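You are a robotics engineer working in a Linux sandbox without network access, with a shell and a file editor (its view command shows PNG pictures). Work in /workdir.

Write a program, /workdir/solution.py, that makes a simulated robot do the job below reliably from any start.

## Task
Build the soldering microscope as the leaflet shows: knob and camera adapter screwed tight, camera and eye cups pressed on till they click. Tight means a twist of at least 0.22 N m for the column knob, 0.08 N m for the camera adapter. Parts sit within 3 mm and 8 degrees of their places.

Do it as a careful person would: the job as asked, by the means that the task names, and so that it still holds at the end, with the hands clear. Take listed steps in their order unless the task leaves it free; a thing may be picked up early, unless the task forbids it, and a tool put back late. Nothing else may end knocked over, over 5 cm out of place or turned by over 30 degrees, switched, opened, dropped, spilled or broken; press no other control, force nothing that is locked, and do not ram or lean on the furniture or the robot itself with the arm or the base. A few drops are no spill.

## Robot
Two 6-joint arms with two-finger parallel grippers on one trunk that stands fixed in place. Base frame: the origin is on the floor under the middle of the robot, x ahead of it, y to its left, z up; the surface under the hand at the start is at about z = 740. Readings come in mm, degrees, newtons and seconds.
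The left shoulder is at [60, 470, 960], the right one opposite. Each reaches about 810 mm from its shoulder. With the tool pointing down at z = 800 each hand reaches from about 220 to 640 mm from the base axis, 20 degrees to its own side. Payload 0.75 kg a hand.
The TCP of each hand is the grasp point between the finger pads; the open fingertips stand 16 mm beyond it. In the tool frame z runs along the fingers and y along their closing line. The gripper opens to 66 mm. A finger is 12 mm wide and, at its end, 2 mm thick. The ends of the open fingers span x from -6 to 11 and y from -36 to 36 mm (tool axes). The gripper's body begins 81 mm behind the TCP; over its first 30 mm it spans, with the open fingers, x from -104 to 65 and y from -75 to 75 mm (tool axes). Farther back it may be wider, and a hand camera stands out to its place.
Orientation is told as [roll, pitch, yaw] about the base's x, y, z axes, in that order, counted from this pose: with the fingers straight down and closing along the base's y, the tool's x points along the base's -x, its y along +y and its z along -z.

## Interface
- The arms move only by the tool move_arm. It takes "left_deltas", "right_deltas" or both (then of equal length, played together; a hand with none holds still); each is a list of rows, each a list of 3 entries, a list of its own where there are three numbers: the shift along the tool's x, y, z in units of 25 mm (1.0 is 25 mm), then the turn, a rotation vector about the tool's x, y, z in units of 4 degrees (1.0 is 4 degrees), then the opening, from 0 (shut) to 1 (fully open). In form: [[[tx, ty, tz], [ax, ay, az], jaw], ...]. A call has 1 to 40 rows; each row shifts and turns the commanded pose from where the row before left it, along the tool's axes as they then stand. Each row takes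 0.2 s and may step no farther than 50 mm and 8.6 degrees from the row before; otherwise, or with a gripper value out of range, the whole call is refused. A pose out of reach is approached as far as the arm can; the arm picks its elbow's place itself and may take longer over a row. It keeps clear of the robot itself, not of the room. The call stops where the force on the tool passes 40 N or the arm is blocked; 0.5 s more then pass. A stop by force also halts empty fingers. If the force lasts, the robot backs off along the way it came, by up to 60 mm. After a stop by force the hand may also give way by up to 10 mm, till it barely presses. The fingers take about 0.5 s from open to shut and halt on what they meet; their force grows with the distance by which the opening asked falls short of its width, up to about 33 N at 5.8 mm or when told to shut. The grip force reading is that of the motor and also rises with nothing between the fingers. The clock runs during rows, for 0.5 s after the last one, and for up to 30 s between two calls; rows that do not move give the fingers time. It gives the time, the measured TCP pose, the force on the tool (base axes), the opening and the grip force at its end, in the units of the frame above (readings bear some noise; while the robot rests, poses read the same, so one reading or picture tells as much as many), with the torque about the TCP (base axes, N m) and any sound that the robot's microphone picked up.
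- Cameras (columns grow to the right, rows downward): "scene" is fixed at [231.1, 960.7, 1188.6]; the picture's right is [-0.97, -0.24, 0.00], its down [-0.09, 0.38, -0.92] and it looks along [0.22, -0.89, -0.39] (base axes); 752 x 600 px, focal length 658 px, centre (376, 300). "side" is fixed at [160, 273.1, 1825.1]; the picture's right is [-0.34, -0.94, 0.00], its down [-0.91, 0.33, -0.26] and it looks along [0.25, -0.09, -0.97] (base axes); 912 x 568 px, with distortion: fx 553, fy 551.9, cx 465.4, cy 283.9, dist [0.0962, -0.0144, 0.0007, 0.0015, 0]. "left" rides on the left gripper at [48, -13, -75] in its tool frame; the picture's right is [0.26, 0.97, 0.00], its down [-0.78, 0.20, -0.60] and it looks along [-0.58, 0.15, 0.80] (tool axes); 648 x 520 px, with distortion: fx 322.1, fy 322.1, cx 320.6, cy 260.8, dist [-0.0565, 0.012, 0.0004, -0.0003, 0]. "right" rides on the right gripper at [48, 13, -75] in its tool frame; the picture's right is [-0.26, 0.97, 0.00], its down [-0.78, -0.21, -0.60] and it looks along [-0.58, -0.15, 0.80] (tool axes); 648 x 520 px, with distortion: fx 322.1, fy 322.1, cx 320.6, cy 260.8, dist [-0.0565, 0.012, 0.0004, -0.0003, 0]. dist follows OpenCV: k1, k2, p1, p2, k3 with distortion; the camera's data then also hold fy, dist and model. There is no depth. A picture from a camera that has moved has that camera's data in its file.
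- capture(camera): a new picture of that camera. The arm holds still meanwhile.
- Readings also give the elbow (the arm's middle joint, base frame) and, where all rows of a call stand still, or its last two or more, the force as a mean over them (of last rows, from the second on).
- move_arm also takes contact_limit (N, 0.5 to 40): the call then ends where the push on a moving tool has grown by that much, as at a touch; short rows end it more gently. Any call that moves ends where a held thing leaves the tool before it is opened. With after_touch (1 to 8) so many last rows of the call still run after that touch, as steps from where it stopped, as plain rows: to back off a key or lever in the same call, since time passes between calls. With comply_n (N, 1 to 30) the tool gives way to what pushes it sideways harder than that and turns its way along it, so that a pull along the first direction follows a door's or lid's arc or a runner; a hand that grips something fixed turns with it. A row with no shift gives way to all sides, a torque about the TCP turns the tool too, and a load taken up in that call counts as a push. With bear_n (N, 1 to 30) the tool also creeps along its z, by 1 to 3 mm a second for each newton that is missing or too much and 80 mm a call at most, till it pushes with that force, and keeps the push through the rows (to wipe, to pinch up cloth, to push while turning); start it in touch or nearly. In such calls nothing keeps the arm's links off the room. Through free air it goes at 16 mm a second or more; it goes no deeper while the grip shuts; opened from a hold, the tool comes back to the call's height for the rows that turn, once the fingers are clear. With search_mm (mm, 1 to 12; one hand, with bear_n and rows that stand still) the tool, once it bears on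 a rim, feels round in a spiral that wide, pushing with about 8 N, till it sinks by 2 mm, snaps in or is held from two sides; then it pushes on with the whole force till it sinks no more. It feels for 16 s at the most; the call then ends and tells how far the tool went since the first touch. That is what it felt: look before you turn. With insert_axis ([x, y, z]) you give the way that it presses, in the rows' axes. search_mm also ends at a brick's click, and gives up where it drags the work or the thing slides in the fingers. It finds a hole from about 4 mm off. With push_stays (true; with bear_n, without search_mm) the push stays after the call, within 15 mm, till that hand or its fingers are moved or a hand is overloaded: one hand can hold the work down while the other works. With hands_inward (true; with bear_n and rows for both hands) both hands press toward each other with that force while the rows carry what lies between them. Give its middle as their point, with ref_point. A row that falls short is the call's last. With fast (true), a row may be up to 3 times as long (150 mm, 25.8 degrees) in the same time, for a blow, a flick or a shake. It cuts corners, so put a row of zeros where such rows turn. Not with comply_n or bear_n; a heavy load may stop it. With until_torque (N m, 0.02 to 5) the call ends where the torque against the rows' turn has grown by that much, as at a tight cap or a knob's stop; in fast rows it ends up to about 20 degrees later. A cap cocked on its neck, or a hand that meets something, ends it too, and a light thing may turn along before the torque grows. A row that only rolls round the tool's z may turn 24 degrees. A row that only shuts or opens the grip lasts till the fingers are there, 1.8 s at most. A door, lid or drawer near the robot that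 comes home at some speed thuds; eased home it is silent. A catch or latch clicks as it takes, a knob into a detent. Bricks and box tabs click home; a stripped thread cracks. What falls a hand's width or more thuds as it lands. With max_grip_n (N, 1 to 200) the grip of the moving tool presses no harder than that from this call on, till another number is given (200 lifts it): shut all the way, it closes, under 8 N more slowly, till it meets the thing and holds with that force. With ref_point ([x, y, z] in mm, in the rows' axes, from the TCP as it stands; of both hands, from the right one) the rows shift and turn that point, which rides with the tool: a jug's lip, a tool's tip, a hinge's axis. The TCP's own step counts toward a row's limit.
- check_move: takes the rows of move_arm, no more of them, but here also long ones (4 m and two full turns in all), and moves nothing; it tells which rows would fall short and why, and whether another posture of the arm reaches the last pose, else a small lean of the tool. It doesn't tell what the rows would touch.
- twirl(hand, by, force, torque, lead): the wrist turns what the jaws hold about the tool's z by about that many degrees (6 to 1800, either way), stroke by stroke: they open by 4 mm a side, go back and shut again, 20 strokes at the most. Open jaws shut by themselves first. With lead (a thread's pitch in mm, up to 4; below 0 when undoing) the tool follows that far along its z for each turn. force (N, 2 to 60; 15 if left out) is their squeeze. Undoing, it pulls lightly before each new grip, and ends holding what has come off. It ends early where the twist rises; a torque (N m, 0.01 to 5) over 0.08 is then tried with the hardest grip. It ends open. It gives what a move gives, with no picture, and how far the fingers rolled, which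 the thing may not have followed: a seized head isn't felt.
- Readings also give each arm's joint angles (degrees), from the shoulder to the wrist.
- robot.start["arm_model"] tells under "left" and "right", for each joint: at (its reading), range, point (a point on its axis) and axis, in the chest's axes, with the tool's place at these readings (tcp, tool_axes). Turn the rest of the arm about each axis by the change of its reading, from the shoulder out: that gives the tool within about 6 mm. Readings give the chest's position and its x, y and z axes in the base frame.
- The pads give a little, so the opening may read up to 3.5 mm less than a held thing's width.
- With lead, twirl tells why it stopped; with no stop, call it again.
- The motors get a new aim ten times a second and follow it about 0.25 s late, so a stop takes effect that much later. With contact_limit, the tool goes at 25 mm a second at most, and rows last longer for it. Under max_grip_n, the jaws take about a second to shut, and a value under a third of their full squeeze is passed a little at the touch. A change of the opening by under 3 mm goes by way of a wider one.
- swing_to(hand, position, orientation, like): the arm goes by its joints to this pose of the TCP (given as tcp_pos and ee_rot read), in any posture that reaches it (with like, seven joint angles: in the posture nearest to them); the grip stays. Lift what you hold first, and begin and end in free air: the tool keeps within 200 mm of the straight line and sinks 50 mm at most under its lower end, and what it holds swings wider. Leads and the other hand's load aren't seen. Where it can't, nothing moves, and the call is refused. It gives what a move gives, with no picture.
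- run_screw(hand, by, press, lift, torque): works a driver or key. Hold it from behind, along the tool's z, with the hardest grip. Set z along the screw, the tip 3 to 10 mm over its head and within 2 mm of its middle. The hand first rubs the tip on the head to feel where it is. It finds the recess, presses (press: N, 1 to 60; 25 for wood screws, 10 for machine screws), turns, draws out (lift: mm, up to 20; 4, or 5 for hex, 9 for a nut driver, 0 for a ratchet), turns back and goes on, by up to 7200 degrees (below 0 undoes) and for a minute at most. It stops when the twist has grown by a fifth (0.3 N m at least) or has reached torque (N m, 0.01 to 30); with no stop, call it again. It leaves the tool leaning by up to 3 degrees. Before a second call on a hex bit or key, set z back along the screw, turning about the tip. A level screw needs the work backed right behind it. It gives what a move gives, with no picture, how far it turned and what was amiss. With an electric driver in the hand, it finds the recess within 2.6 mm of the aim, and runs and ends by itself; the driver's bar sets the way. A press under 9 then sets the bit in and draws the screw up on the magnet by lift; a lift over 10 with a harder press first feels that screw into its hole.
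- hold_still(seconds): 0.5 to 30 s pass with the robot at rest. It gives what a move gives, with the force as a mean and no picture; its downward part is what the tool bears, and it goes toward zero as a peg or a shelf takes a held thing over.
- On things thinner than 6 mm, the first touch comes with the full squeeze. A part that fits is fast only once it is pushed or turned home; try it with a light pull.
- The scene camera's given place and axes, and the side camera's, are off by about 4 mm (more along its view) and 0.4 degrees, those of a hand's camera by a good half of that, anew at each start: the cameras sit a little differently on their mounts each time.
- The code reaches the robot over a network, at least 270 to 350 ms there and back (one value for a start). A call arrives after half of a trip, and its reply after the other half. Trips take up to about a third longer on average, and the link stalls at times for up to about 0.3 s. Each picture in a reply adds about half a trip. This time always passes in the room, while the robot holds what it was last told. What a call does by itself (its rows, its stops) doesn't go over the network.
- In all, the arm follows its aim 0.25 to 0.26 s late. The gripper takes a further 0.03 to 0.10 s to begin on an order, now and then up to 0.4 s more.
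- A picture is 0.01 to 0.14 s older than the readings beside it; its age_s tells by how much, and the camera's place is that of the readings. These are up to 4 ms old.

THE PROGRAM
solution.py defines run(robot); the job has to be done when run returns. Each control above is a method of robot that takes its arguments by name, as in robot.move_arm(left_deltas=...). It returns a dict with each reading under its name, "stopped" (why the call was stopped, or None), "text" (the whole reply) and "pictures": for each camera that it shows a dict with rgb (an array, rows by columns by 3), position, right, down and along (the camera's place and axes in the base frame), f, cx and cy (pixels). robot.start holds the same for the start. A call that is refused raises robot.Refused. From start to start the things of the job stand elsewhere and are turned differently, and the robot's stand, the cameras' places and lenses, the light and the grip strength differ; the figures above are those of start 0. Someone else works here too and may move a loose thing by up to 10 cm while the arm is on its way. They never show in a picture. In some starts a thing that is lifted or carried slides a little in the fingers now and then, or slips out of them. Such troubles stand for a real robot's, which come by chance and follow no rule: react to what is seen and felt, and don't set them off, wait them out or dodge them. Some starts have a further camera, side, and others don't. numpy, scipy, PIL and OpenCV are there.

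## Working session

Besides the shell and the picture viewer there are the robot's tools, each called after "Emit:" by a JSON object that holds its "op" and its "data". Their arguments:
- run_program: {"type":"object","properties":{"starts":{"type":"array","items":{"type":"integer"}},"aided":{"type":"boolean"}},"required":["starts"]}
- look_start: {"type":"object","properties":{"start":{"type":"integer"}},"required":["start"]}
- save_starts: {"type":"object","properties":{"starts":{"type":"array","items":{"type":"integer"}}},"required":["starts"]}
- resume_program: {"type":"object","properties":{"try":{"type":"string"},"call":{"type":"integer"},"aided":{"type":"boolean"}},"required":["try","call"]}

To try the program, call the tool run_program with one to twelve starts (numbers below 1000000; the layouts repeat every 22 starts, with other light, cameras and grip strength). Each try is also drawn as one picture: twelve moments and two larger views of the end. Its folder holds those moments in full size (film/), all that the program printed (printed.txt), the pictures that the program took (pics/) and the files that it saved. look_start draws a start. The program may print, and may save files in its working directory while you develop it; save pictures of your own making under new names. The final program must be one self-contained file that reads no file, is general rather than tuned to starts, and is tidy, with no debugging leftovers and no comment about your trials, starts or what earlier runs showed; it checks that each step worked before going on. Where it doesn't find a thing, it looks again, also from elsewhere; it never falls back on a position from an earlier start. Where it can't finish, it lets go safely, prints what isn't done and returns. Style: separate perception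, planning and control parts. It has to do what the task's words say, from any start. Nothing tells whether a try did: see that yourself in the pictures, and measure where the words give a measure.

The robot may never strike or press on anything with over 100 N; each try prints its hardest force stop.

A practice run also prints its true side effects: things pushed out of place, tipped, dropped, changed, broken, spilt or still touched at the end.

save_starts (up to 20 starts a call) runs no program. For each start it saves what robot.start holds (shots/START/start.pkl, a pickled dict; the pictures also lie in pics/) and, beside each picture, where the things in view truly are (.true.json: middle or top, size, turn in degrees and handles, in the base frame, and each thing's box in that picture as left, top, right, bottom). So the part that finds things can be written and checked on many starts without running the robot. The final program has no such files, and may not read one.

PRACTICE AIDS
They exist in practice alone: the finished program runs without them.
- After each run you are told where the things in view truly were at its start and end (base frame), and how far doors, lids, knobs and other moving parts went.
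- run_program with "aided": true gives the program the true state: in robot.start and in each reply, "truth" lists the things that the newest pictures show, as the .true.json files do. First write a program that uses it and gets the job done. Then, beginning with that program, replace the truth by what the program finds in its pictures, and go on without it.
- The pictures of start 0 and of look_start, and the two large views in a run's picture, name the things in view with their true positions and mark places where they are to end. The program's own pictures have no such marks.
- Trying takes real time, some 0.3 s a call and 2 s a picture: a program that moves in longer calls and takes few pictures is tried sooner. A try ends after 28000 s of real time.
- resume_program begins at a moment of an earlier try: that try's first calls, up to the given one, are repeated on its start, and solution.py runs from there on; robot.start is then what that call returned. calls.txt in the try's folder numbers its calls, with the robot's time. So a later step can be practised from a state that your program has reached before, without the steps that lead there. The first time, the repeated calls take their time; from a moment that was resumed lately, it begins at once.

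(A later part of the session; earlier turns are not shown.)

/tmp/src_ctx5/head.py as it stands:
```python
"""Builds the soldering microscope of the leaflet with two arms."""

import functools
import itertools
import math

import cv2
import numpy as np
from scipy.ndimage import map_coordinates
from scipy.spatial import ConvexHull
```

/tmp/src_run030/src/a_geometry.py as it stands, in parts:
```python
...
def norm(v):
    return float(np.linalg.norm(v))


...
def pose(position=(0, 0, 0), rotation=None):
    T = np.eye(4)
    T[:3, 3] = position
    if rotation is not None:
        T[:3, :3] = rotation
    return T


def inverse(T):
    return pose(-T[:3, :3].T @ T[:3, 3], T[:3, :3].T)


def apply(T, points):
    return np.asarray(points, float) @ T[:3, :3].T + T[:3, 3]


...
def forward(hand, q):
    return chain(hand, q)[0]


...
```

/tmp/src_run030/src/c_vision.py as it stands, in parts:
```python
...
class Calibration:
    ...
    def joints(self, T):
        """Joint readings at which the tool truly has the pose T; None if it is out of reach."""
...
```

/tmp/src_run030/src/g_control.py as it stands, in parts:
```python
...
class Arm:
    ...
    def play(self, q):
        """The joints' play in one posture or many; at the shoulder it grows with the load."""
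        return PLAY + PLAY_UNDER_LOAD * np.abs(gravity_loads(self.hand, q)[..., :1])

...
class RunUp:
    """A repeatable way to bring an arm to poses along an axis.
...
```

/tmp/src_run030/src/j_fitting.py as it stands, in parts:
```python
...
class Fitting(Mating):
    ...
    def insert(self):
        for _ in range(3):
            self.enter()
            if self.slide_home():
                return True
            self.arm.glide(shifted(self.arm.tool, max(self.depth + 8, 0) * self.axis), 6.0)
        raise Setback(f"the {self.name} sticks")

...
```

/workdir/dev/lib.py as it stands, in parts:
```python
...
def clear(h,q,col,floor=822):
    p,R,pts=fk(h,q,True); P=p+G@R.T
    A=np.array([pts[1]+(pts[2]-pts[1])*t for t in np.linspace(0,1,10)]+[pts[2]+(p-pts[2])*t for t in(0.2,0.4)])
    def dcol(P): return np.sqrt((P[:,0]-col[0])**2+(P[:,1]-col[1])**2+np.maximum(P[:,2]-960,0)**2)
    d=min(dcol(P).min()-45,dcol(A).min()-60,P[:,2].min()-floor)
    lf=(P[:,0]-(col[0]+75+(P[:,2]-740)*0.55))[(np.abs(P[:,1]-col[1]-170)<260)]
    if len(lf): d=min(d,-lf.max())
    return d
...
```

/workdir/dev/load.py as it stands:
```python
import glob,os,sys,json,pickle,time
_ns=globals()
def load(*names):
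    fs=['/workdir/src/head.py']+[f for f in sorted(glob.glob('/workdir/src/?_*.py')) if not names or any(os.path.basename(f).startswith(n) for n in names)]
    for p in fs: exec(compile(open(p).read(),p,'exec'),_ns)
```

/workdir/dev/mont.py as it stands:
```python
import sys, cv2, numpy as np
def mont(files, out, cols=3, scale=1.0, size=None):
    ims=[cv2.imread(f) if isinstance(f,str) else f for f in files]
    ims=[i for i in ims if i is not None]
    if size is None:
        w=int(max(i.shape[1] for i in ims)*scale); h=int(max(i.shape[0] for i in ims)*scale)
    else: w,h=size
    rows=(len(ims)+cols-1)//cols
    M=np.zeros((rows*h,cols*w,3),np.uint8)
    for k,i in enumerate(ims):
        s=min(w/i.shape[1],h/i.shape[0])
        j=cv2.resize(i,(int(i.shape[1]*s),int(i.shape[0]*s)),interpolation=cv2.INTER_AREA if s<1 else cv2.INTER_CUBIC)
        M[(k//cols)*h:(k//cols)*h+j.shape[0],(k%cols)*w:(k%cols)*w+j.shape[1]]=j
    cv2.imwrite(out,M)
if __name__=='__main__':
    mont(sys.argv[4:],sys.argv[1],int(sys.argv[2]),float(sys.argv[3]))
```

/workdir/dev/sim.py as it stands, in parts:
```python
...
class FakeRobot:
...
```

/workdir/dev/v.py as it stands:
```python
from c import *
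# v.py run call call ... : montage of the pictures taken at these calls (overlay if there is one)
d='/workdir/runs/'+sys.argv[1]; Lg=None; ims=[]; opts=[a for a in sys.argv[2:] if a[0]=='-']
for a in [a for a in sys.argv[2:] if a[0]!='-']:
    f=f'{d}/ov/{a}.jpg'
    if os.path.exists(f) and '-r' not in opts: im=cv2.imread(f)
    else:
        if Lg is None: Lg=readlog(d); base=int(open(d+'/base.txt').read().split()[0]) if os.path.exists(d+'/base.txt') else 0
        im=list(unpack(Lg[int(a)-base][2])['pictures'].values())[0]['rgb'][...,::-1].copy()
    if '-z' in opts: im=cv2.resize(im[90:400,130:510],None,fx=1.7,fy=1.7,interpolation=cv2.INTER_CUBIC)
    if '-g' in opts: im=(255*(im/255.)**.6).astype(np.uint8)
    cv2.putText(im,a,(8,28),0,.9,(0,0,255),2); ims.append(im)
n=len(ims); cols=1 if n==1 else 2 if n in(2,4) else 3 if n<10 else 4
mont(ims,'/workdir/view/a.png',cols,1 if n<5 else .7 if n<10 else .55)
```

```bash
cd /workdir && sed -n '/DONE 12 /,/DONE 13/p' runs/030_start16/notes.txt | cut -c1-170 | grep -v -E '^[0-9]+ (in|shut|hop|hover|inspect|  back) ' | awk '/ turn /{n++; if(n>3 && n%12) next} {print}'; echo; sed -n '/DONE 12 /,/GAVE UP/p' runs/030_start9/notes.txt | cut -c1-210 | grep -v -E '^[0-9]+ (hop|hover) '
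```

```text
831 DONE 12 prism head
831 == camera adapter right False 31.3 50.0
842 held T( -2 -1 -0)[150/200 bg 91/91] (-0.0 0.6 0.2 -0.5 -0.6 0.6)
845 down (1.3 0.4 0.3 -0.1 -0.5 0.1) (-1.7 -5.7 3.5)
849 == camera adapter left True 31.3 50.2
859 held T( -4 -1  0)[203/255 bg 534/573] (-0.8 -0.1 0.9 -0.0 -0.6 0.0)
861 above T( -3 -0  0)[204/255 bg 302/340] (1.2 0.2 25.6) h 30.8 (0.6 0.5 0.5) F (0.7 -0.7 0.6) 
874 look T( -3 -1  1)[174/239 bg 274/296 | 38/63 bg 522/656] (1.8 -0.2 4.9) h 10.1 (-1.0 -0.6 -0.2) F (-0.2 -0.2 1.4) 
875 touch (0.3 -1.2 -1.5) h 3.7 (-0.0 -0.2 -0.1) F (5.2 -5.5 5.3) 
877 look T( -3 -2  0)[176/227 bg 255/270 | 32/57 bg 523/662] ring:-3/0 focu:12/0 head:13/0 knob:164/0z965 adap:-9/0z1015 (-0.2 -0.9 -1.5) h 3.7 (-0.0 0.2 -0.1) F (5.2 -5.
877 steady 29.6 (1.0 0.2 0.2) (-37.1 33.0 39.6)
883 range 0 0 0.0
883 SETBACK there is no room to turn the camera adapter
895 steady 29.6 (0.9 0.2 0.3) (-38.3 33.0 41.6)
901 range 0 0 0.0
901 SETBACK there is no room to turn the camera adapter
914 steady 29.6 (0.9 0.2 0.3) (-38.2 33.0 43.8)
919 range 5 -20 0.0
920 turn (-0.3 0.5 -1.2) h 4.0 (0.3 0.5 -19.7) F (4.7 -4.5 2.6) 
941 turn 246.2 25.2 30.5 (8.0 11.0 5.0) ring:-2/0 focu:12/0 head:12/0 knob:164/0z965 adap:102/0z1014 (0.0 -0.4 -0.5) h 4.7 (0.3 0.1 -20.1) F (7.4 -6.9 1.6) 
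968 turn 545.8 24.9 30.4 (-2.0 -15.0 2.0) ring:-2/0 focu:12/0 head:12/0 knob:164/0z965 adap:160/0z1013 (-0.4 0.5 -2.8) h 2.4 (0.0 0.1 -19.9) F (6.3 -6.2 -0.2) 
995 turn 846.8 24.8 30.8 (15.0 -7.0 9.0) ring:-2/0 focu:12/0 head:12/0 knob:165/0z965 adap:219/0z1013 (0.5 0.3 -2.9) h 2.3 (0.1 -0.1 -20.0) F (6.8 -8.0 0.1) 
1025 turn 1090.0 2.0 30.5 (-9.0 3.0 -3.0) ring:-2/0 focu:12/0 head:11/0 knob:165/0z965 adap:-11/0z1012 (-2.7 0.7 -0.7) h 4.5 (0.3 0.4 2.4) F (-6.0 8.3 -0.3) stopped in ro
1031 left T( -4 -1  1)[157/200 bg 232/282] ring:-2/0 focu:12/0 head:11/0 knob:165/0z965 adap:-11/0z1012 (-1.8 0.2 -4.2) h 1.0 (-0.0 0.4 2.2) F (6.7 -7.9 0.9) 
1031 DONE 13 camera adapter

540 DONE 12 prism head
540 == camera adapter right True 31.3 40.1
543 inspect T(  1 -1 -0)[114/164 bg 87/91] eye cup [37 41] eyepiece [0 0] eye cup [0 0]
546 inspect T(  1 -1  0)[152/236 bg 0/0 | 122/167 bg 50/50]
547 in (0.2 0.8 0.5) 
548 shut 31.3 30.4
550 held T(  2 -1 -0)[163/260 bg 0/0] (-0.8 0.4 0.9 -0.4 -0.4 0.3)
553 above T(  1 -1  1)[175/260 bg 380/455] (1.6 -1.7 33.9) h 39.1 (0.4 -0.1 -0.3) F (-5.3 -5.2 -2.7) 
566 look T(  1 -1  1)[158/260 bg 373/491 | 64/89 bg 428/536] (0.3 -0.2 6.3) h 11.5 (0.1 -0.2 -0.5) F (0.7 0.3 1.8) 
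567 touch (0.7 0.3 -2.2) h 3.0 (0.1 -0.0 -0.2) F (1.2 2.3 2.6) 
569 look T(  2 -1  0)[178/260 bg 331/436 | 61/86 bg 428/536] ring:-4/0 focu:-2/0 head:-1/0 knob:207/0z965 adap:80/0z1015 (0.3 -0.3 -2.1) h 3.1 (-0.3 -0.1 -0.1) F (1.2 2.3 2.6) 
569 steady 58.0 (-0.0 -0.9 -0.3) (0.0 41.8 18.1)
574 in (0.7 -0.1 0.2) 
575 shut 58.0 58.8
575 range 20 -85 0.0
576 turn (0.5 -1.3 -2.8) h 2.4 (-0.3 -0.7 -85.1) F (-4.7 -10.8 -3.3) 
579 turn 190.3 105.3 30.5 (1.0 4.0 11.0) ring:-4/0 focu:-1/0 head:-2/1 knob:207/0z965 adap:249/1z1015 (2.7 -1.4 0.8) h 6.0 (0.1 -0.5 -85.3) F (-3.7 -8.8 -0.2) 
581 turn 295.8 105.5 30.6 (29.0 -12.0 17.0)  (3.7 -3.7 -0.2) h 5.0 (0.2 -0.3 -85.5) F (-2.9 -9.8 -3.6) 
583 turn 401.4 105.6 30.3 (22.0 1.0 12.0)  (4.6 -3.1 -2.1) h 3.1 (-0.2 0.0 -85.5) F (-3.7 -11.2 -0.9) 
585 turn 506.7 105.4 30.5 (17.0 2.0 9.0)  (2.9 -3.1 -2.7) h 2.5 (-0.2 -0.4 -85.3) F (-5.4 -12.6 -1.1) 
588 turn 612.5 105.7 30.3 (8.0 5.0 8.0) ring:-4/0 focu:-1/0 head:-2/1 knob:207/0z965 adap:185/1z1014 (4.6 -3.3 -1.6) h 3.6 (-0.0 -0.1 -85.5) F (-4.4 -12.5 -0.8) 
590 turn 718.2 105.7 30.2 (18.0 5.0 9.0)  (4.3 -3.9 -2.7) h 2.5 (-0.1 -0.0 -85.6) F (-3.7 -11.9 -4.3) 
592 turn 823.4 105.2 30.8 (15.0 -4.0 11.0)  (3.8 -3.5 -3.2) h 2.0 (-0.1 -0.1 -85.4) F (-4.3 -11.7 -1.7) 
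594 turn 928.9 105.5 30.4 (9.0 -4.0 6.0)  (4.4 -4.1 -3.2) h 2.0 (-0.4 -0.0 -85.7) F (-3.7 -12.9 -1.8) 
597 turn 1035.0 106.1 30.3 (9.0 14.0 11.0) ring:-4/0 focu:-1/0 head:-2/1 knob:207/0z965 adap:121/1z1012 (3.9 -4.0 -2.6) h 2.6 (-0.1 -0.3 -85.9) F (-5.2 -13.0 -0.6) 
600 turn 1067.4 32.3 30.2 (4.0 -13.0 -19.0) ring:-4/0 focu:-1/0 head:-3/1 knob:207/0z965 adap:89/1z1012 (1.8 0.5 -3.2) h 2.0 (0.6 -0.3 -12.6) F (-4.4 -3.7 0.0) stopped in row 8 (right hand): the torque grew by 
603 turn 1073.8 6.4 30.4 (9.0 -15.0 -27.0) ring:-4/0 focu:-1/0 head:-3/1 knob:207/0z965 adap:83/1z1012 (-0.4 -0.7 -5.9) h -0.7 (-0.2 0.2 13.9) F (-8.1 -7.6 -0.7) stopped in row 5 (right hand): the torque grew b
606 turn 1079.0 5.3 30.7 (13.0 -13.0 -27.0) ring:-4/0 focu:-1/0 head:-3/1 knob:207/0z965 adap:79/1z1012 (-0.6 -0.6 -5.6) h -0.4 (-0.2 -0.1 15.1) F (-8.5 -6.0 -4.2) stopped in row 5 (right hand): the torque grew
612 left T(  1 -3  2)[158/214 bg 361/484] ring:-4/0 focu:-1/0 head:-3/0 knob:207/0z965 adap:79/0z1012 (0.0 -2.7 -3.7) h 1.5 (-1.2 0.4 1.5) F (5.0 3.3 -0.1) 
614 left T(  0 -3  2)[148/199 bg 409/501] ring:-4/0 focu:-1/0 head:-3/0 knob:207/0z965 adap:79/0z1012 (-0.4 -4.1 -3.4) h 1.8 (-1.7 0.4 -0.0) F (9.6 7.0 3.3) 
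616 left T( -1 -1  1)[130/185 bg 252/309] ring:-4/0 focu:-1/0 head:-3/0 knob:207/0z965 adap:79/0z1012 (-2.0 -0.9 -3.7) h 1.5 (-0.4 0.4 -0.1) F (0.3 0.7 3.2) 
616 found (-3.4 -1.1 -3.3) h 1.9 (-0.5 1.3 -0.1) F (0.3 0.7 3.2) 
616 SETBACK the camera adapter does not sit right
616 == camera adapter left True 31.3 40.1
619 inspect T( -4  0  2)[118/162 bg 192/290] camera [0 0] eyepiece [0 0] eyepiece [0 0]
622 inspect T( -0  0  1)[162/219 bg 380/440 | 112/160 bg 199/281]
623 in (0.6 -0.6 1.0) 
624 shut 31.3 30.7
626 SWUNG? prism head 0.1 0.2 44.5
626 held T( -0  1  1)[163/260 bg 123/429] (0.4 0.0 -0.6 -0.2 -0.2 0.1)
628 SWUNG? prism head 0.1 0.2 32.9
628 above T( -1 -0  1)[169/260 bg 29/280] (-1.6 -2.2 32.5) h 37.7 (-0.2 0.2 -0.1) F (-6.5 12.2 -7.3) 
632 SWUNG? prism head 0.1 0.2 -43.9
635 SWUNG? prism head 0.1 0.3 43.8
638 SWUNG? prism head 0.1 0.2 32.9
638 look T(  1 -1  0)[169/260 bg 39/260 | 23/66 bg 298/621] (0.0 -0.0 4.4) h 9.6 (0.1 0.2 0.2) F (8.7 -13.3 0.3) 
639 touch (0.8 -0.1 2.6) h 7.8 (-0.3 -0.1 -0.1) F (9.3 -13.1 2.3) 
641 SWUNG? prism head 0.1 0.3 46.3
641 look T(  1 -1  1)[166/260 bg 52/260 | 21/67 bg 281/619] ring:-4/0 focu:-1/0 head:38/1 knob:207/0z965 adap:120/1z1020 (0.5 -1.0 2.2) h 7.4 (-0.0 0.4 -0.4) F (9.3 -13.1 2.3) 
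641 steady 58.0 (0.0 0.9 -0.3) (-0.0 -41.8 18.1)
644 SWUNG? prism head 0.1 0.2 43.1
645 in (11.9 -11.4 0.2) 
645 SETBACK the fingers do not get round the prism head
655 SWUNG? focus arm 0.3 0.5 45.0
655 SWUNG? prism head 0.2 0.2 2.4
656 in (0.6 0.2 -0.1) 
657 shut 31.3 30.5
657 steady 58.0 (-0.0 -0.9 -0.3) (0.0 41.8 18.1)
661 SWUNG? prism head 0.1 0.2 44.1
662 in (4.5 10.3 6.7) 
662 SETBACK the fingers do not get round the prism head
672 SWUNG? prism head 0.1 0.6 45.5
673 in (-0.9 -0.2 0.4) 
674 shut 31.3 30.4
674 steady 58.0 (-0.0 -0.9 -0.3) (0.0 41.8 18.1)
678 SWUNG? prism head 0.2 0.6 45.6
679 in (-6.7 2.0 -1.3) 
679 SETBACK the fingers do not get round the prism head
679 GAVE UP the camera adapter could not be fitted
```

```bash
cd /workdir && for s in 0 8 13; do echo "== $s"; sed -n '/DONE 11 /,/DONE 12/p' runs/030_start$s/notes.txt | cut -c1-175 | grep -v -E '^[0-9]+ (hop|above) ' | sed -E 's/(ring|focu|knob):[^ ]* //g; s/\] [a-z].*$/]/' ; done
```

```text
== 0
547 DONE 11 zoom body
547 == prism head right False 29.6 37.7
550 inspect T(  1 -1  0)[211/260 bg 256/299]
553 inspect T(  1 -1  0)[193/260 bg 306/350 | 214/260 bg 203/240]
554 in (-0.8 0.7 -1.3) 
555 in (0.4 -0.5 -1.0) 
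556 shut 29.6 29.4
558 SLIP 0.30 0.72 (6.2 2.9 -0.5 1.1 -0.5 7.9)
558 held T(  0 -0  1)[192/260 bg 163/189] (-0.0 0.2 -0.4 0.1 0.1 0.5)
562 down (3.0 1.5 0.8 0.2 -0.3 0.1) (-5.7 -6.9 -1.4)
566 inspect T(  1 -0  0)[201/260 bg 141/151]
566 == prism head right True 29.6 64.6
568 inspect T(  0 -0  0)[223/260 bg 606/660]
571 inspect T(  0 -0  0)[192/260 bg 96/98 | 230/260 bg 500/533]
572 in (-0.0 -0.2 -0.4) 
573 shut 29.6 29.1
575 SLIP 0.52 0.73 (3.9 2.2 -3.0 4.2 -0.3 5.3)
575 held T( -0  0  0)[193/260 bg 13/13] (0.0 0.0 -0.0 0.1 0.0 0.1)
581 hover T(  1 -0  1)[209/260 bg 23/23 | 133/160 bg 328/460] (1.6 1.4 16.0) h 24.2 (0.2 -0.3 0.3) F (0.4 0.9 0.3) 
584 hover T(  0  1  0)[209/260 bg 36/43 | 111/139 bg 263/382] (0.3 -1.2 4.2) h 12.4 (0.1 0.0 -0.3) F (-0.1 1.2 -0.1) 
585 try (0.0 -0.0) (1.7 0.2 -2.3) h 5.9 (0.3 -0.2 -0.2) F (-0.4 1.1 1.7) 
587 SWUNG? focus arm 0.3 0.7 2.5
587 look T(  2  0 -0)[215/260 bg 47/70 | 100/124 bg 237/359] (2.8 -5.7 -5.1) h 3.1 (0.9 -0.7 0.4) F (-0.4 1.1 1.7) 
588 try (0.0 0.0) (0.0 4.7 -2.7) h 5.5 (-0.3 -0.5 0.4) F (1.0 3.3 1.9) 
590 look T(  1  0  0)[213/260 bg 38/38 | 85/120 bg 242/334] (-0.1 6.0 -1.7) h 6.5 (-0.4 0.2 -0.8) F (1.0 3.3 1.9) 
591 try (-0.1 0.0) (0.0 0.4 -1.9) h 6.3 (0.1 -0.6 0.2) F (0.1 -0.3 1.3) 
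592 try (0.2 0.2) (1.3 -0.1 -2.0) h 6.2 (0.1 -0.5 -0.0) F (-0.5 -1.3 1.4) 
593 try (-0.2 -0.3) (-0.3 -0.4 -1.9) h 6.3 (0.2 -0.4 0.3) F (-0.8 0.2 1.3) 
595 look T(  1  0 -0)[210/260 bg 37/54 | 94/125 bg 218/337] (0.2 -1.8 -2.4) h 5.8 (0.2 -0.6 1.2) F (-0.8 0.2 1.3) 
596 slid (0.6 0.0 -2.2) h 6.0 (0.4 -0.7 0.2) F (-3.8 -8.1 -0.3) 
597 pressed (0.8 0.4 -3.0) h 5.2 (-0.2 -1.0 0.4) F (-1.3 -2.8 3.9) 
598 pressed (0.5 0.5 -3.7) h 4.5 (-0.2 -1.2 0.5) F (-0.8 -0.6 6.1) 
603 left T(  0 -1 -2)[79/260 bg 29/29 | 96/216 bg 336/429]
606 left T(  1 -3 -3)[90/260 bg 383/423 | 91/260 bg 248/326]
609 left T(  1  1  0)[213/260 bg 233/263 | 200/260 bg 246/333]
609 found (0.1 -0.3 -2.6) h 5.6 (-9.6 -1.6 -0.2) F (-2.1 -4.9 -1.8) 
609 SETBACK the prism head does not sit right
609 == prism head right True 58.0 89.8
612 inspect T(  1  1  0)[233/260 bg 337/406]
616 inspect T(  1  1  0)[240/260 bg 308/359 | 234/260 bg 351/412]
617 in (-0.1 0.3 1.6) 
618 in (0.3 -0.5 -0.4) 
619 shut 58.0 57.7
621 held T(  1  0  0)[235/260 bg 127/166] (-0.0 -0.5 0.1 1.1 -0.8 1.8)
627 hover T(  0  1  1)[243/260 bg 141/176 | 200/260 bg 275/415] (-2.2 -0.1 15.4) h 23.6 (0.4 0.0 0.0) F (-0.1 -0.6 -0.5) 
630 hover T(  1  1  1)[241/260 bg 150/188 | 198/260 bg 228/311] (0.1 -0.1 4.4) h 12.6 (0.2 -0.1 0.0) F (1.0 -0.4 -0.6) 
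631 try (0.0 -0.0) (0.8 0.7 -3.1) h 5.1 (0.2 0.1 -0.0) F (1.5 0.6 -1.0) 
633 look T(  0  1  1)[242/260 bg 165/203 | 195/260 bg 214/281] (0.7 0.4 -3.4) h 4.8 (0.3 0.0 0.0) F (1.5 0.6 -1.0) 
634 slid (0.2 0.1 -7.1) h 1.1 (0.1 0.4 0.0) F (-3.5 -3.1 0.2) 
635 pressed (0.4 0.4 -7.5) h 0.7 (0.3 0.4 0.1) F (-6.0 -6.1 6.3) 
636 pressed (0.5 0.5 -7.2) h 1.0 (-0.0 0.1 0.1) F (0.3 -1.6 0.3) 
641 left T(  1  1  0)[222/260 bg 326/380 | 197/260 bg 219/280]
644 left T(  1  1  1)[172/260 bg 469/567 | 209/260 bg 246/295]
647 left T(  1  1  0)[200/260 bg 258/315 | 208/260 bg 238/295]
647 found (0.4 -0.2 -7.0) h 1.2 (-0.5 0.5 7.3) F (5.0 5.2 1.1) 
647 SETBACK the prism head does not sit right
647 == prism head left True 58.0 89.6
650 inspect T(  1  1  0)[203/260 bg 382/447]
654 inspect T(  1  1  0)[231/260 bg 390/517 | 202/260 bg 416/486]
655 in (-1.1 -0.6 1.7) 
656 in (-0.0 -0.2 -0.6) 
657 shut 58.0 57.4
659 held T(  1  0  0)[228/260 bg 101/145] (0.2 -0.0 0.0 -0.0 0.0 -0.0)
665 hover T(  0  1  0)[223/260 bg 116/172 | 203/260 bg 411/565] (0.2 -0.1 14.7) h 22.9 (0.1 -0.3 -0.2) F (1.0 -0.8 -0.8) 
668 hover T(  0  1  1)[232/260 bg 93/145 | 196/260 bg 342/460] (0.1 -0.4 4.9) h 13.1 (-0.2 -0.1 -0.2) F (0.1 -0.9 -1.3) 
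669 try (0.0 -0.0) (0.4 -0.1 -4.6) h 3.6 (-0.0 0.2 -0.1) F (1.2 -1.1 -1.0) 
671 look T(  1  1  0)[223/260 bg 113/161 | 207/260 bg 307/393] (0.3 -0.0 -4.6) h 3.6 (-0.1 0.2 -0.1) F (1.2 -1.1 -1.0) 
672 pressed (0.5 -0.2 -7.5) h 0.7 (-0.2 0.4 0.4) F (-2.3 2.9 6.3) 
673 pressed (0.8 -0.3 -7.2) h 1.0 (-0.3 -0.2 0.0) F (-8.7 4.9 4.7) 
678 left T(  1  0  0)[226/260 bg 272/383 | 214/260 bg 292/381]
678 DONE 12 prism head
== 8
558 DONE 11 zoom body
558 == prism head right True 58.0 0.5
561 inspect T( -0 -1  0)[217/260 bg 118/136]
565 inspect T( -0 -1  0)[203/260 bg 41/41 | 228/260 bg 44/44]
566 in (4.3 -1.8 19.5) 
566 SETBACK the fingers do not get round the prism head
569 == prism head right True 58.0 0.5
571 inspect T( -1 -1  0)[216/260 bg 198/220]
575 inspect T( -1 -1  0)[208/260 bg 376/445 | 214/260 bg 80/83]
576 in (4.2 1.6 19.7) 
576 SETBACK the fingers do not get round the prism head
579 == prism head right True 29.6 33.9
581 inspect T( -1 -1  0)[216/260 bg 222/278]
584 inspect T( -1 -1 -0)[201/260 bg 96/96 | 224/260 bg 146/160]
585 in (0.1 0.3 -0.1) 
586 shut 29.6 29.5
588 held T( -1 -2 -1)[215/260 bg 98/101] (0.1 -0.1 0.4 0.1 0.3 -0.2)
591 SLIP 0.28 0.79 (1.1 -3.2 8.9 6.7 2.9 -5.6)
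595 hover T( -2 -1  0)[214/260 bg 157/169 | 236/260 bg 499/685] (-1.5 -1.0 14.8) h 23.0 (-0.1 -0.5 0.4) F (0.3 -0.1 -1.4) 
598 hover T( -2 -2  0)[204/260 bg 160/170 | 218/260 bg 400/545] (-1.3 -0.4 3.8) h 12.0 (0.3 0.4 -0.0) F (0.0 1.3 -1.4) 
599 try (0.0 -0.0) (1.3 1.3 -2.0) h 6.2 (0.4 0.1 -0.2) F (0.3 -0.5 4.4) 
600 try (0.0 0.0) (0.1 0.1 -3.4) h 4.8 (0.1 0.0 -0.2) F (-0.2 0.3 -0.4) 
602 look T( -2 -1  0)[203/260 bg 165/177 | 203/260 bg 367/497] (0.4 -0.3 -3.3) h 4.9 (0.1 -0.0 -0.3) F (-0.2 0.3 -0.4) 
603 slid (0.3 -0.3 -6.9) h 1.3 (0.2 -0.1 -0.3) F (0.7 0.0 -1.0) 
604 pressed (1.1 -1.0 -8.6) h -0.4 (-0.0 -0.5 -0.2) F (1.3 -0.8 5.1) 
609 left T( -2 -2  0)[215/260 bg 218/222 | 211/260 bg 399/499]
609 DONE 12 prism head
== 13
625 DONE 11 zoom body
625 == prism head right True 58.0 0.2
628 inspect T(  0  0  1)[221/260 bg 19/19]
632 inspect T(  0  0  0)[214/260 bg 0/0 | 229/260 bg 20/20]
633 in (0.9 -12.2 2.3) 
633 SETBACK the fingers do not get round the prism head
636 == prism head right True 29.6 46.3
638 inspect T(  0 24  3)[43/260 bg 76/106]
638 SETBACK the prism head is not where it was
646 searched []
646 == prism head right True 58.0 9.8
648 inspect T(  0  1  0)[218/260 bg 101/117]
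652 inspect T(  0  1 -0)[204/260 bg 320/391 | 235/260 bg 17/19]
653 in (-0.6 -0.8 0.2) 
654 shut 58.0 57.6
656 held T(  1  0  0)[194/260 bg 337/414] (-0.0 0.3 -0.6 -0.4 0.0 0.1)
659 SLIP 0.54 0.74 (0.9 0.1 6.5 0.1 -0.3 -0.1)
663 hover T(  0  1 -1)[184/260 bg 214/267 | 195/260 bg 294/388] (0.3 0.7 13.1) h 21.3 (-0.1 -0.3 0.3) F (10.3 9.5 0.2) 
666 hover T(  0  1 -1)[190/260 bg 241/297 | 180/260 bg 225/302] (1.1 -0.4 4.1) h 12.3 (-0.1 0.1 0.3) F (9.1 8.3 0.0) 
667 try (0.0 -0.0) (0.3 0.2 -5.2) h 3.0 (-0.1 -0.2 -0.2) F (9.0 8.2 0.0) 
669 look T(  0  0  0)[189/260 bg 282/327 | 164/260 bg 190/241] (0.3 0.1 -5.1) h 3.1 (-0.1 -0.1 -0.2) F (9.0 8.2 0.0) 
670 pressed (-0.6 -0.7 -8.2) h 0.0 (0.2 -0.2 -0.1) F (2.5 3.9 -2.7) 
675 left T( -0 -0 -0)[237/260 bg 356/398 | 199/260 bg 183/223]
675 DONE 12 prism head
```

```bash
cd /workdir && cat dev/lg.py; python dev/lg.py 030_start13 628 636; python dev/lg.py 030_start8 561 567;  python dev/v.py 030_start13 628 632 638 652
```

```text
from c import *
# lg.py run a b : readings of calls a..b
d='/workdir/runs/'+sys.argv[1]; a,b=int(sys.argv[2]),int(sys.argv[3])
with open(d+'/log.pk','rb') as f:
    for i in range(b+1):
        try: (n,k),r=pickle.load(f)
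        except EOFError: break
        if i>=a and n=='move_arm':
            h='left' if 'left_deltas' in k else 'right'
            print(i,h[0],len(k[h+'_deltas']),'rows p',fmt(r[h+'_tcp_pos'],7,1),'q',fmt(np.delete(r[h+'_joint angles'],2),6,0),'F',fmt(r[h+'_wrist_force'],6,1),'T',fmt(r[h+'_wrist_torque'],6,2),'o',r[h+'_opening'],(r['stopped'] or '')[:70])
629 r 12 rows p   573.9 -494.8  838.8 q     -3    39    74     0    66     1 F   -7.8   1.2  -0.2 T  -0.10 -0.03 -0.03 o 66.3 
630 r 5 rows p   572.7 -494.8  822.4 q     -3    40    75     0    63     1 F   -1.1  -0.2   1.8 T  -0.06 -0.04  0.04 o 66.3 
631 r 14 rows p   574.1 -495.6  807.1 q     -3    42    75     0    62     1 F    1.8   0.2   1.3 T   0.03  0.03 -0.05 o 66.3 
633 r 14 rows p   575.0 -507.3  780.3 q     -4    45    76    -1    58     1 F    0.1  -1.8   5.4 T  -0.12  0.08 -0.02 o 66.3 
634 r 5 rows p   574.8 -507.8  780.2 q     -4    45    76    -1    58     1 F    0.4   0.7   0.0 T  -0.01  0.03  0.01 o 66.3 
635 r 4 rows p   574.9 -507.8  780.3 q     -4    45    76    -1    58     1 F    0.6   0.7  -0.2 T  -0.03  0.08  0.00 o 66.3 
636 r 9 rows p   575.5 -506.5  818.3 q     -4    41    75    -0    63     1 F    0.1   0.0  -3.1 T  -0.04 -0.08 -0.02 o 66.3 
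562 r 12 rows p   534.1 -464.6  858.4 q      1    31    85    -0    65    93 F   -6.1  -1.0   0.2 T  -0.06 -0.08  0.08 o 66.0 
563 r 9 rows p   532.4 -465.9  818.7 q      1    35    86    -1    60    94 F   -3.8  -0.2   0.5 T  -0.02 -0.07  0.07 o 66.0 
564 r 14 rows p   535.6 -464.3  807.8 q      1    36    87    -0    58    94 F   -0.3  -0.1   2.9 T  -0.04  0.09 -0.05 o 66.0 
566 r 14 rows p   538.5 -466.4  796.9 q      1    37    87    -0    56    93 F   -4.4  -1.2  28.8 T   0.14  1.30 -0.07 o 66.0 
567 r 5 rows p   538.3 -466.0  797.4 q      1    37    87    -0    56    93 F   -0.8   0.5   2.7 T   0.01  0.18 -0.03 o 66.0 
```

View /workdir/view/a.png

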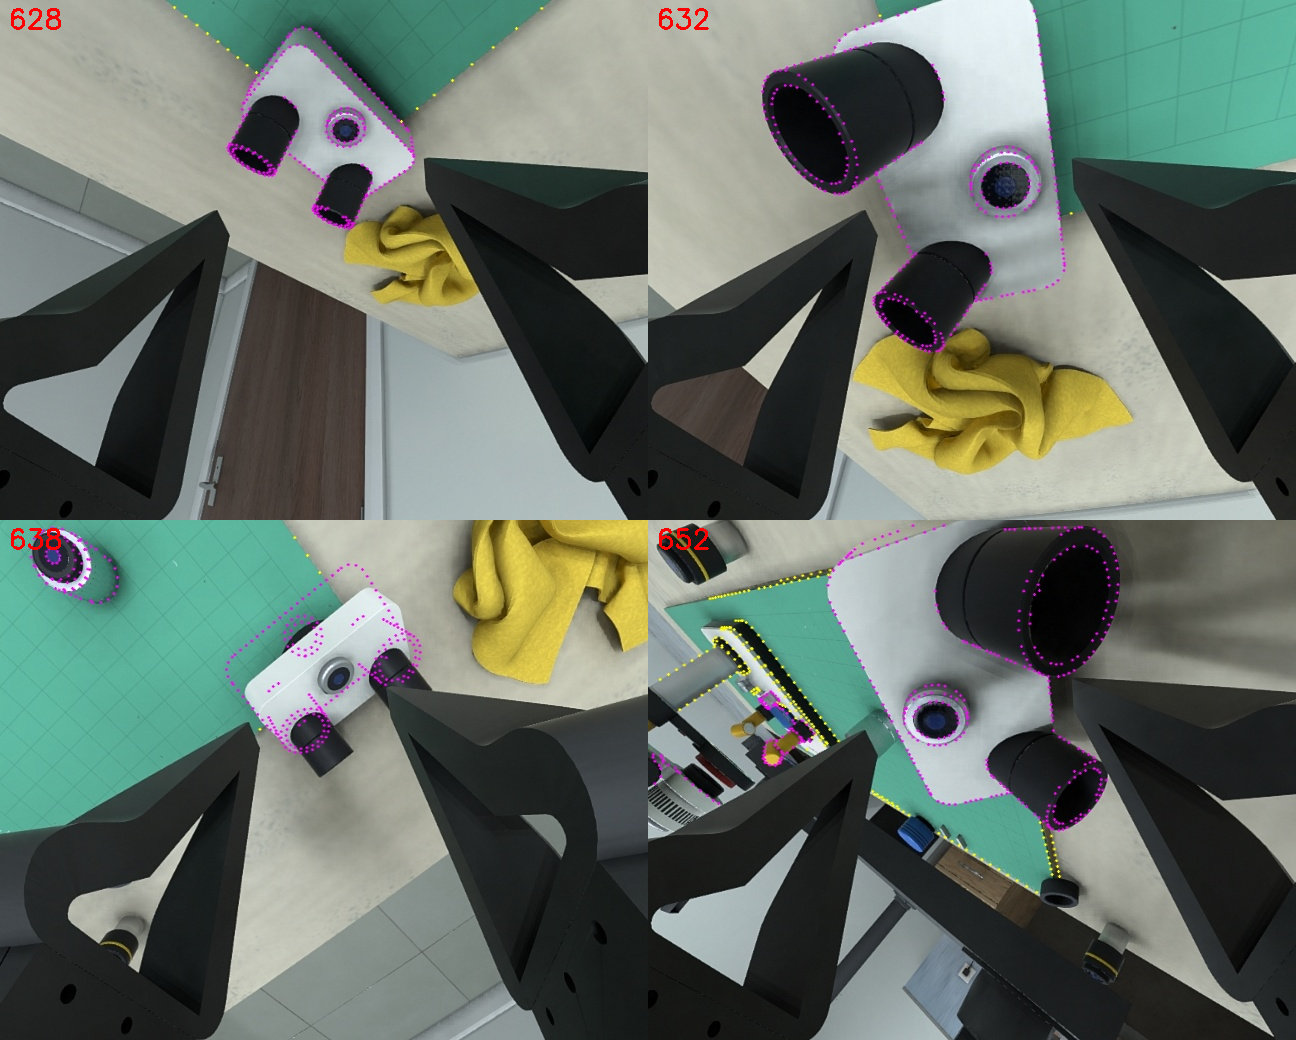

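```bash
cd /workdir && cat > /tmp/b1.py <<'E'
import sys; sys.path.insert(0,'/workdir/dev')
from c import *
import importlib
sys.argv=sys.argv[:1]; import sim
def test(q0,rise,back0=28):
    r=sim.FakeRobot(); a=Arm(r,'right'); T0=forward('right',np.array(q0,float)); path=[]
    def send(commands,**o):
        q=a.q; prev=q+a.slack
        for c in commands:
            for s in np.linspace(0,1,5)[1:]:
                cc=prev+(c-prev)*s; p=a.play(q); q=np.clip(q,cc-p,cc+p); path.append(apply(inverse(T0),a.calibration.tool(q)[:3,3]))
            prev=c
        a.q=q; a.slack=commands[-1]-q
    a.send=send; T0=a.calibration.tool(np.array(q0,float))
    tool=lambda b:T0@pose(-b*UP)
    a.q=a.calibration.joints(tool(45)); ru=RunUp(a,tool(10),-T0[:3,2],rise); ru.to(tool(back0)); path.clear(); ru.to(tool(0)); P=np.array(path)
    return ' '.join(f'{h}:{max([norm(p[:2]) for p in P if -p[2]<h],default=0):.1f}' for h in (10,15,20,25,30,60))
for q in ([1,39,88,0,53,93],[-3,45,76,0,59,1],[40,40,80,20,90,30],[50,55,60,-30,100,80],[20,30,110,0,40,0]):
    print(q,'|',test(q,15),'|',test(q,30,30))
E
python /tmp/b1.py
```

```text
[1, 39, 88, 0, 53, 93] | 10:0.5 15:2.7 20:3.8 25:4.4 30:5.6 60:5.6 | 10:0.4 15:0.6 20:0.7 25:1.4 30:2.9 60:3.0
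[-3, 45, 76, 0, 59, 1] | 10:0.5 15:2.8 20:4.0 25:4.6 30:5.5 60:5.5 | 10:0.4 15:0.5 20:0.7 25:1.5 30:3.1 60:3.1
[40, 40, 80, 20, 90, 30] | 10:0.5 15:1.2 20:2.3 25:2.8 30:2.8 60:2.8 | 10:0.7 15:0.9 20:1.1 25:1.3 30:1.6 60:1.6
[50, 55, 60, -30, 100, 80] | 10:0.6 15:4.8 20:5.8 25:5.8 30:5.8 60:5.8 | 10:1.0 15:1.3 20:1.5 25:1.6 30:1.6 60:1.6
[20, 30, 110, 0, 40, 0] | 10:0.6 15:2.7 20:4.1 25:5.5 30:6.2 60:6.2 | 10:0.5 15:0.7 20:0.8 25:1.3 30:2.4 60:2.6
```

```bash
cd /workdir && wc -l src/*.py && cat src/head.py src/i_handling.py
```

```text
   379 src/a_geometry.py
   323 src/b_models.py
   525 src/c_vision.py
   373 src/d_detect.py
   130 src/e_paths.py
   394 src/f_grasps.py
   203 src/g_control.py
   207 src/h_scene.py
    13 src/head.py
   143 src/i_handling.py
   297 src/j_fitting.py
   139 src/k_job.py
  3126 total
"""Builds the soldering microscope of the leaflet with two arms."""

import copy
import functools
import itertools
import math
import re

import cv2
import numpy as np
from scipy.ndimage import map_coordinates
from scipy.sparse.csgraph import dijkstra
from scipy.spatial import ConvexHull
# ======================================================================================
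# Control: taking hold of parts and putting them down
# ======================================================================================


class Handler:
    """Picks, carries and pushes parts; it knows each hand's latest move, and where a part went astray."""

    def __init__(self, shop):
        self.shop, self.world = shop, shop.world
        self.moves, self.astray = {}, None

    def lose(self, thing, why):
        self.astray, thing.pose, thing.is_caught = thing.middle, None, False
        return Setback(f"the {thing.kind.name} {why}")

    def is_empty(self, arm):
        return arm.opening < self.moves[arm.hand].width - 6

    def inspect(self, arm, thing, earlier=()):
        """Looks at a loose part and at those round it, and notes which are no longer there."""
        others = [t for t in self.world.loose() if t is not thing]
        others = sorted(others, key=lambda t: norm(t.middle - thing.middle))[:0 if earlier else 3]
        for loose in (thing, *others):
            self.world.loosen(loose, 2.0 if loose is thing else 0.7)
        fit = self.shop.look(arm, [thing, *others], earlier=earlier)
        note("inspect", thing, fit, *[f"{t.kind.name} {fit.tally([t])}" for t in others])
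        for loose in (thing, *others):
            if fit.misses(loose, fit.views[:1], 0.45 if loose is thing else 0.25):
                raise self.lose(loose, "is not where it was")
        return fit.views[0]

    def close_on(self, arm, move, look):
        """Brings the fingers round a part, with a look on the way, and shuts them; returns its pose in the tool frame."""
        thing, self.moves[arm.hand], arm.jaw = move.thing, move, move.opening / FULL_OPENING

        def tool(back):
            return shifted(thing.pose @ move.grip @ pose(-back * UP), -1.5 * (thing.kind is WASHER) * UP)

        self.shop.go(arm, [tool(back) for back in (45, 60, 80)])
        if norm(arm.tool[:3, 3] - tool(0)[:3, 3]) > 54:
            arm.glide(tool(45), 10.0)
        run_up = RunUp(arm, tool(10), -tool(0)[:3, 2])
        run_up.to(tool(28))
        arm.learn(tool(28), 0.9)
        look()
        for _ in range(3):
            run_up.to(tool(0))
            miss = twist_between(tool(0), arm.tool)[:3]
            note("in", miss, arm.stopped or "")
            if not 1.6 < norm(miss) < 7 or arm.stopped:
                break
            arm.learn(tool(0), 0.7)
        if norm(miss) > 3.5:
            raise Setback(f"the fingers do not get round the {thing.kind.name}")
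        place = inverse(arm.tool) @ thing.pose
        arm.set_jaw(0, 5)
        note("shut", move.width, arm.opening)
        if not -4.5 < arm.opening - move.width < 2.5:
            raise Setback(f"the fingers have not closed on the {thing.kind.name}")
        return shifted(place, [0, -apply(place, move.grip[:3, 3])[1], 0])

    def pick(self, move):
        """Takes a part up; returns the arm, or None if the part lies otherwise than was thought."""
        thing, planned, tool = move.thing, move.thing.pose, move.thing.pose @ move.grip
        arm = self.shop.take_arm(move.hand)
        arm.jaw = move.opening / FULL_OPENING
        sight, side = (tool @ arm.calibration.mount)[:3, 2], tool[:3, 1]
        slant = sight * [0.7, 0.7, 1] + side * math.copysign(0.6, side @ (thing.middle - shoulder(arm.hand))) - 0.2 * UP
        near = arm.calibration.joints(tool @ pose(-30 * UP))
        self.shop.face(arm, thing.middle, np.add((150, 200, 280), thing.kind.radius), slant, near)
        far = self.inspect(arm, thing)
        if thing.kind.difference(planned, thing.pose) > 6:
            return None
        arm.hold = Hold(thing, self.close_on(arm, move, lambda: self.inspect(arm, thing, [far])), move.contact)
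        arm.glide(shifted(arm.tool, move.lift))
        self.look(arm)
        note("held", thing, FIT, twist_between(arm.hold.rest, arm.hold.place))
        return arm

    def look(self, arm, helper=None, shaken=False):
        """Looks at a held part, and makes sure that it is still there."""
        self.shop.look(arm, (), helper, shaken=shaken)
        if self.is_empty(arm):
            raise Slip(f"the {arm.held.kind.name} has slipped from the fingers")

    def let_go(self, arm):
        arm.relax()
        arm.hold = None
        arm.set_jaw(self.moves[arm.hand].opening if arm.hand in self.moves else arm.opening, 4)
        arm.glide(arm.tool @ pose(-38 * UP), 10.0)

    def set_down(self, arm, goal):
        thing = arm.held

        def tool(rise):
            return shifted(goal, rise * UP) @ inverse(arm.hold.place)

        self.shop.go(arm, [tool(rise) for rise in (30, 50, 80)])
        self.look(arm)
        arm.glide(tool(-1.0), 7.0)
        for _ in range(2):
            if thing.pose[2, 3] > goal[2, 3] + 1.5:
                arm.glide(tool(-2.0), 3.0)
        note("down", twist_between(tool(0), arm.tool), arm.force)
        self.let_go(arm)
        self.inspect(arm, thing)

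    def steady(self, arm, thing, choices):
        """A hand takes hold of a seated part, clear of the first set of solids that allows it; tells whether it could."""
        move = next(filter(None, (self.shop.planner(thing, solids).in_place([arm.hand]) for solids in choices)), None)
        if move is not None:
            note("steady", move.width, (thing.pose @ move.grip)[:3, 2], move.grip[:3, 3])
            self.close_on(arm, move, lambda: self.shop.look(arm, [thing]))
        return move is not None

    def straighten(self, step):
        """Turns a seated part that has swung aside back to its place, with the tips of shut fingers."""
        thing, move = step.thing, self.shop.planner(step.thing).poke(step.swing(self.world))
        if move is None:
            raise Setback(f"the {thing.kind.name} cannot be set straight")
        arm = self.shop.take_arm(move.hand)
        self.moves[arm.hand], arm.jaw = move, 0.0

        def tool(back):
            straight = turned_about(thing.pose, apply(thing.pose, step.mouth), rot_z(step.swing(self.world)))
            return shifted(straight @ move.grip, back * move.lift)

        def swung():
            return (thing.pose @ move.grip - tool(0))[:3, 3] @ move.lift

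        self.shop.go(arm, [tool(swung() + back) for back in (22, 35)])
        run_up, aim = RunUp(arm, tool(0), move.lift), 0.0
        run_up.to(tool(swung() + 7))
        arm.learn(tool(swung() + 7), 0.8)
        for attempt in range(4):
            self.shop.look(arm, [thing], shaken=True)
            note("poke", thing, FIT, step.swing(self.world), swung(), twist_between(tool(0), arm.tool)[:3], arm.force, yaws())
            if swung() < 0.6:
                break
            aim = max(aim - 0.7 * swung() * (attempt > 0), -4.0)
            run_up.to(tool(aim))
        arm.glide(tool(swung() + 25), 8.0)
```

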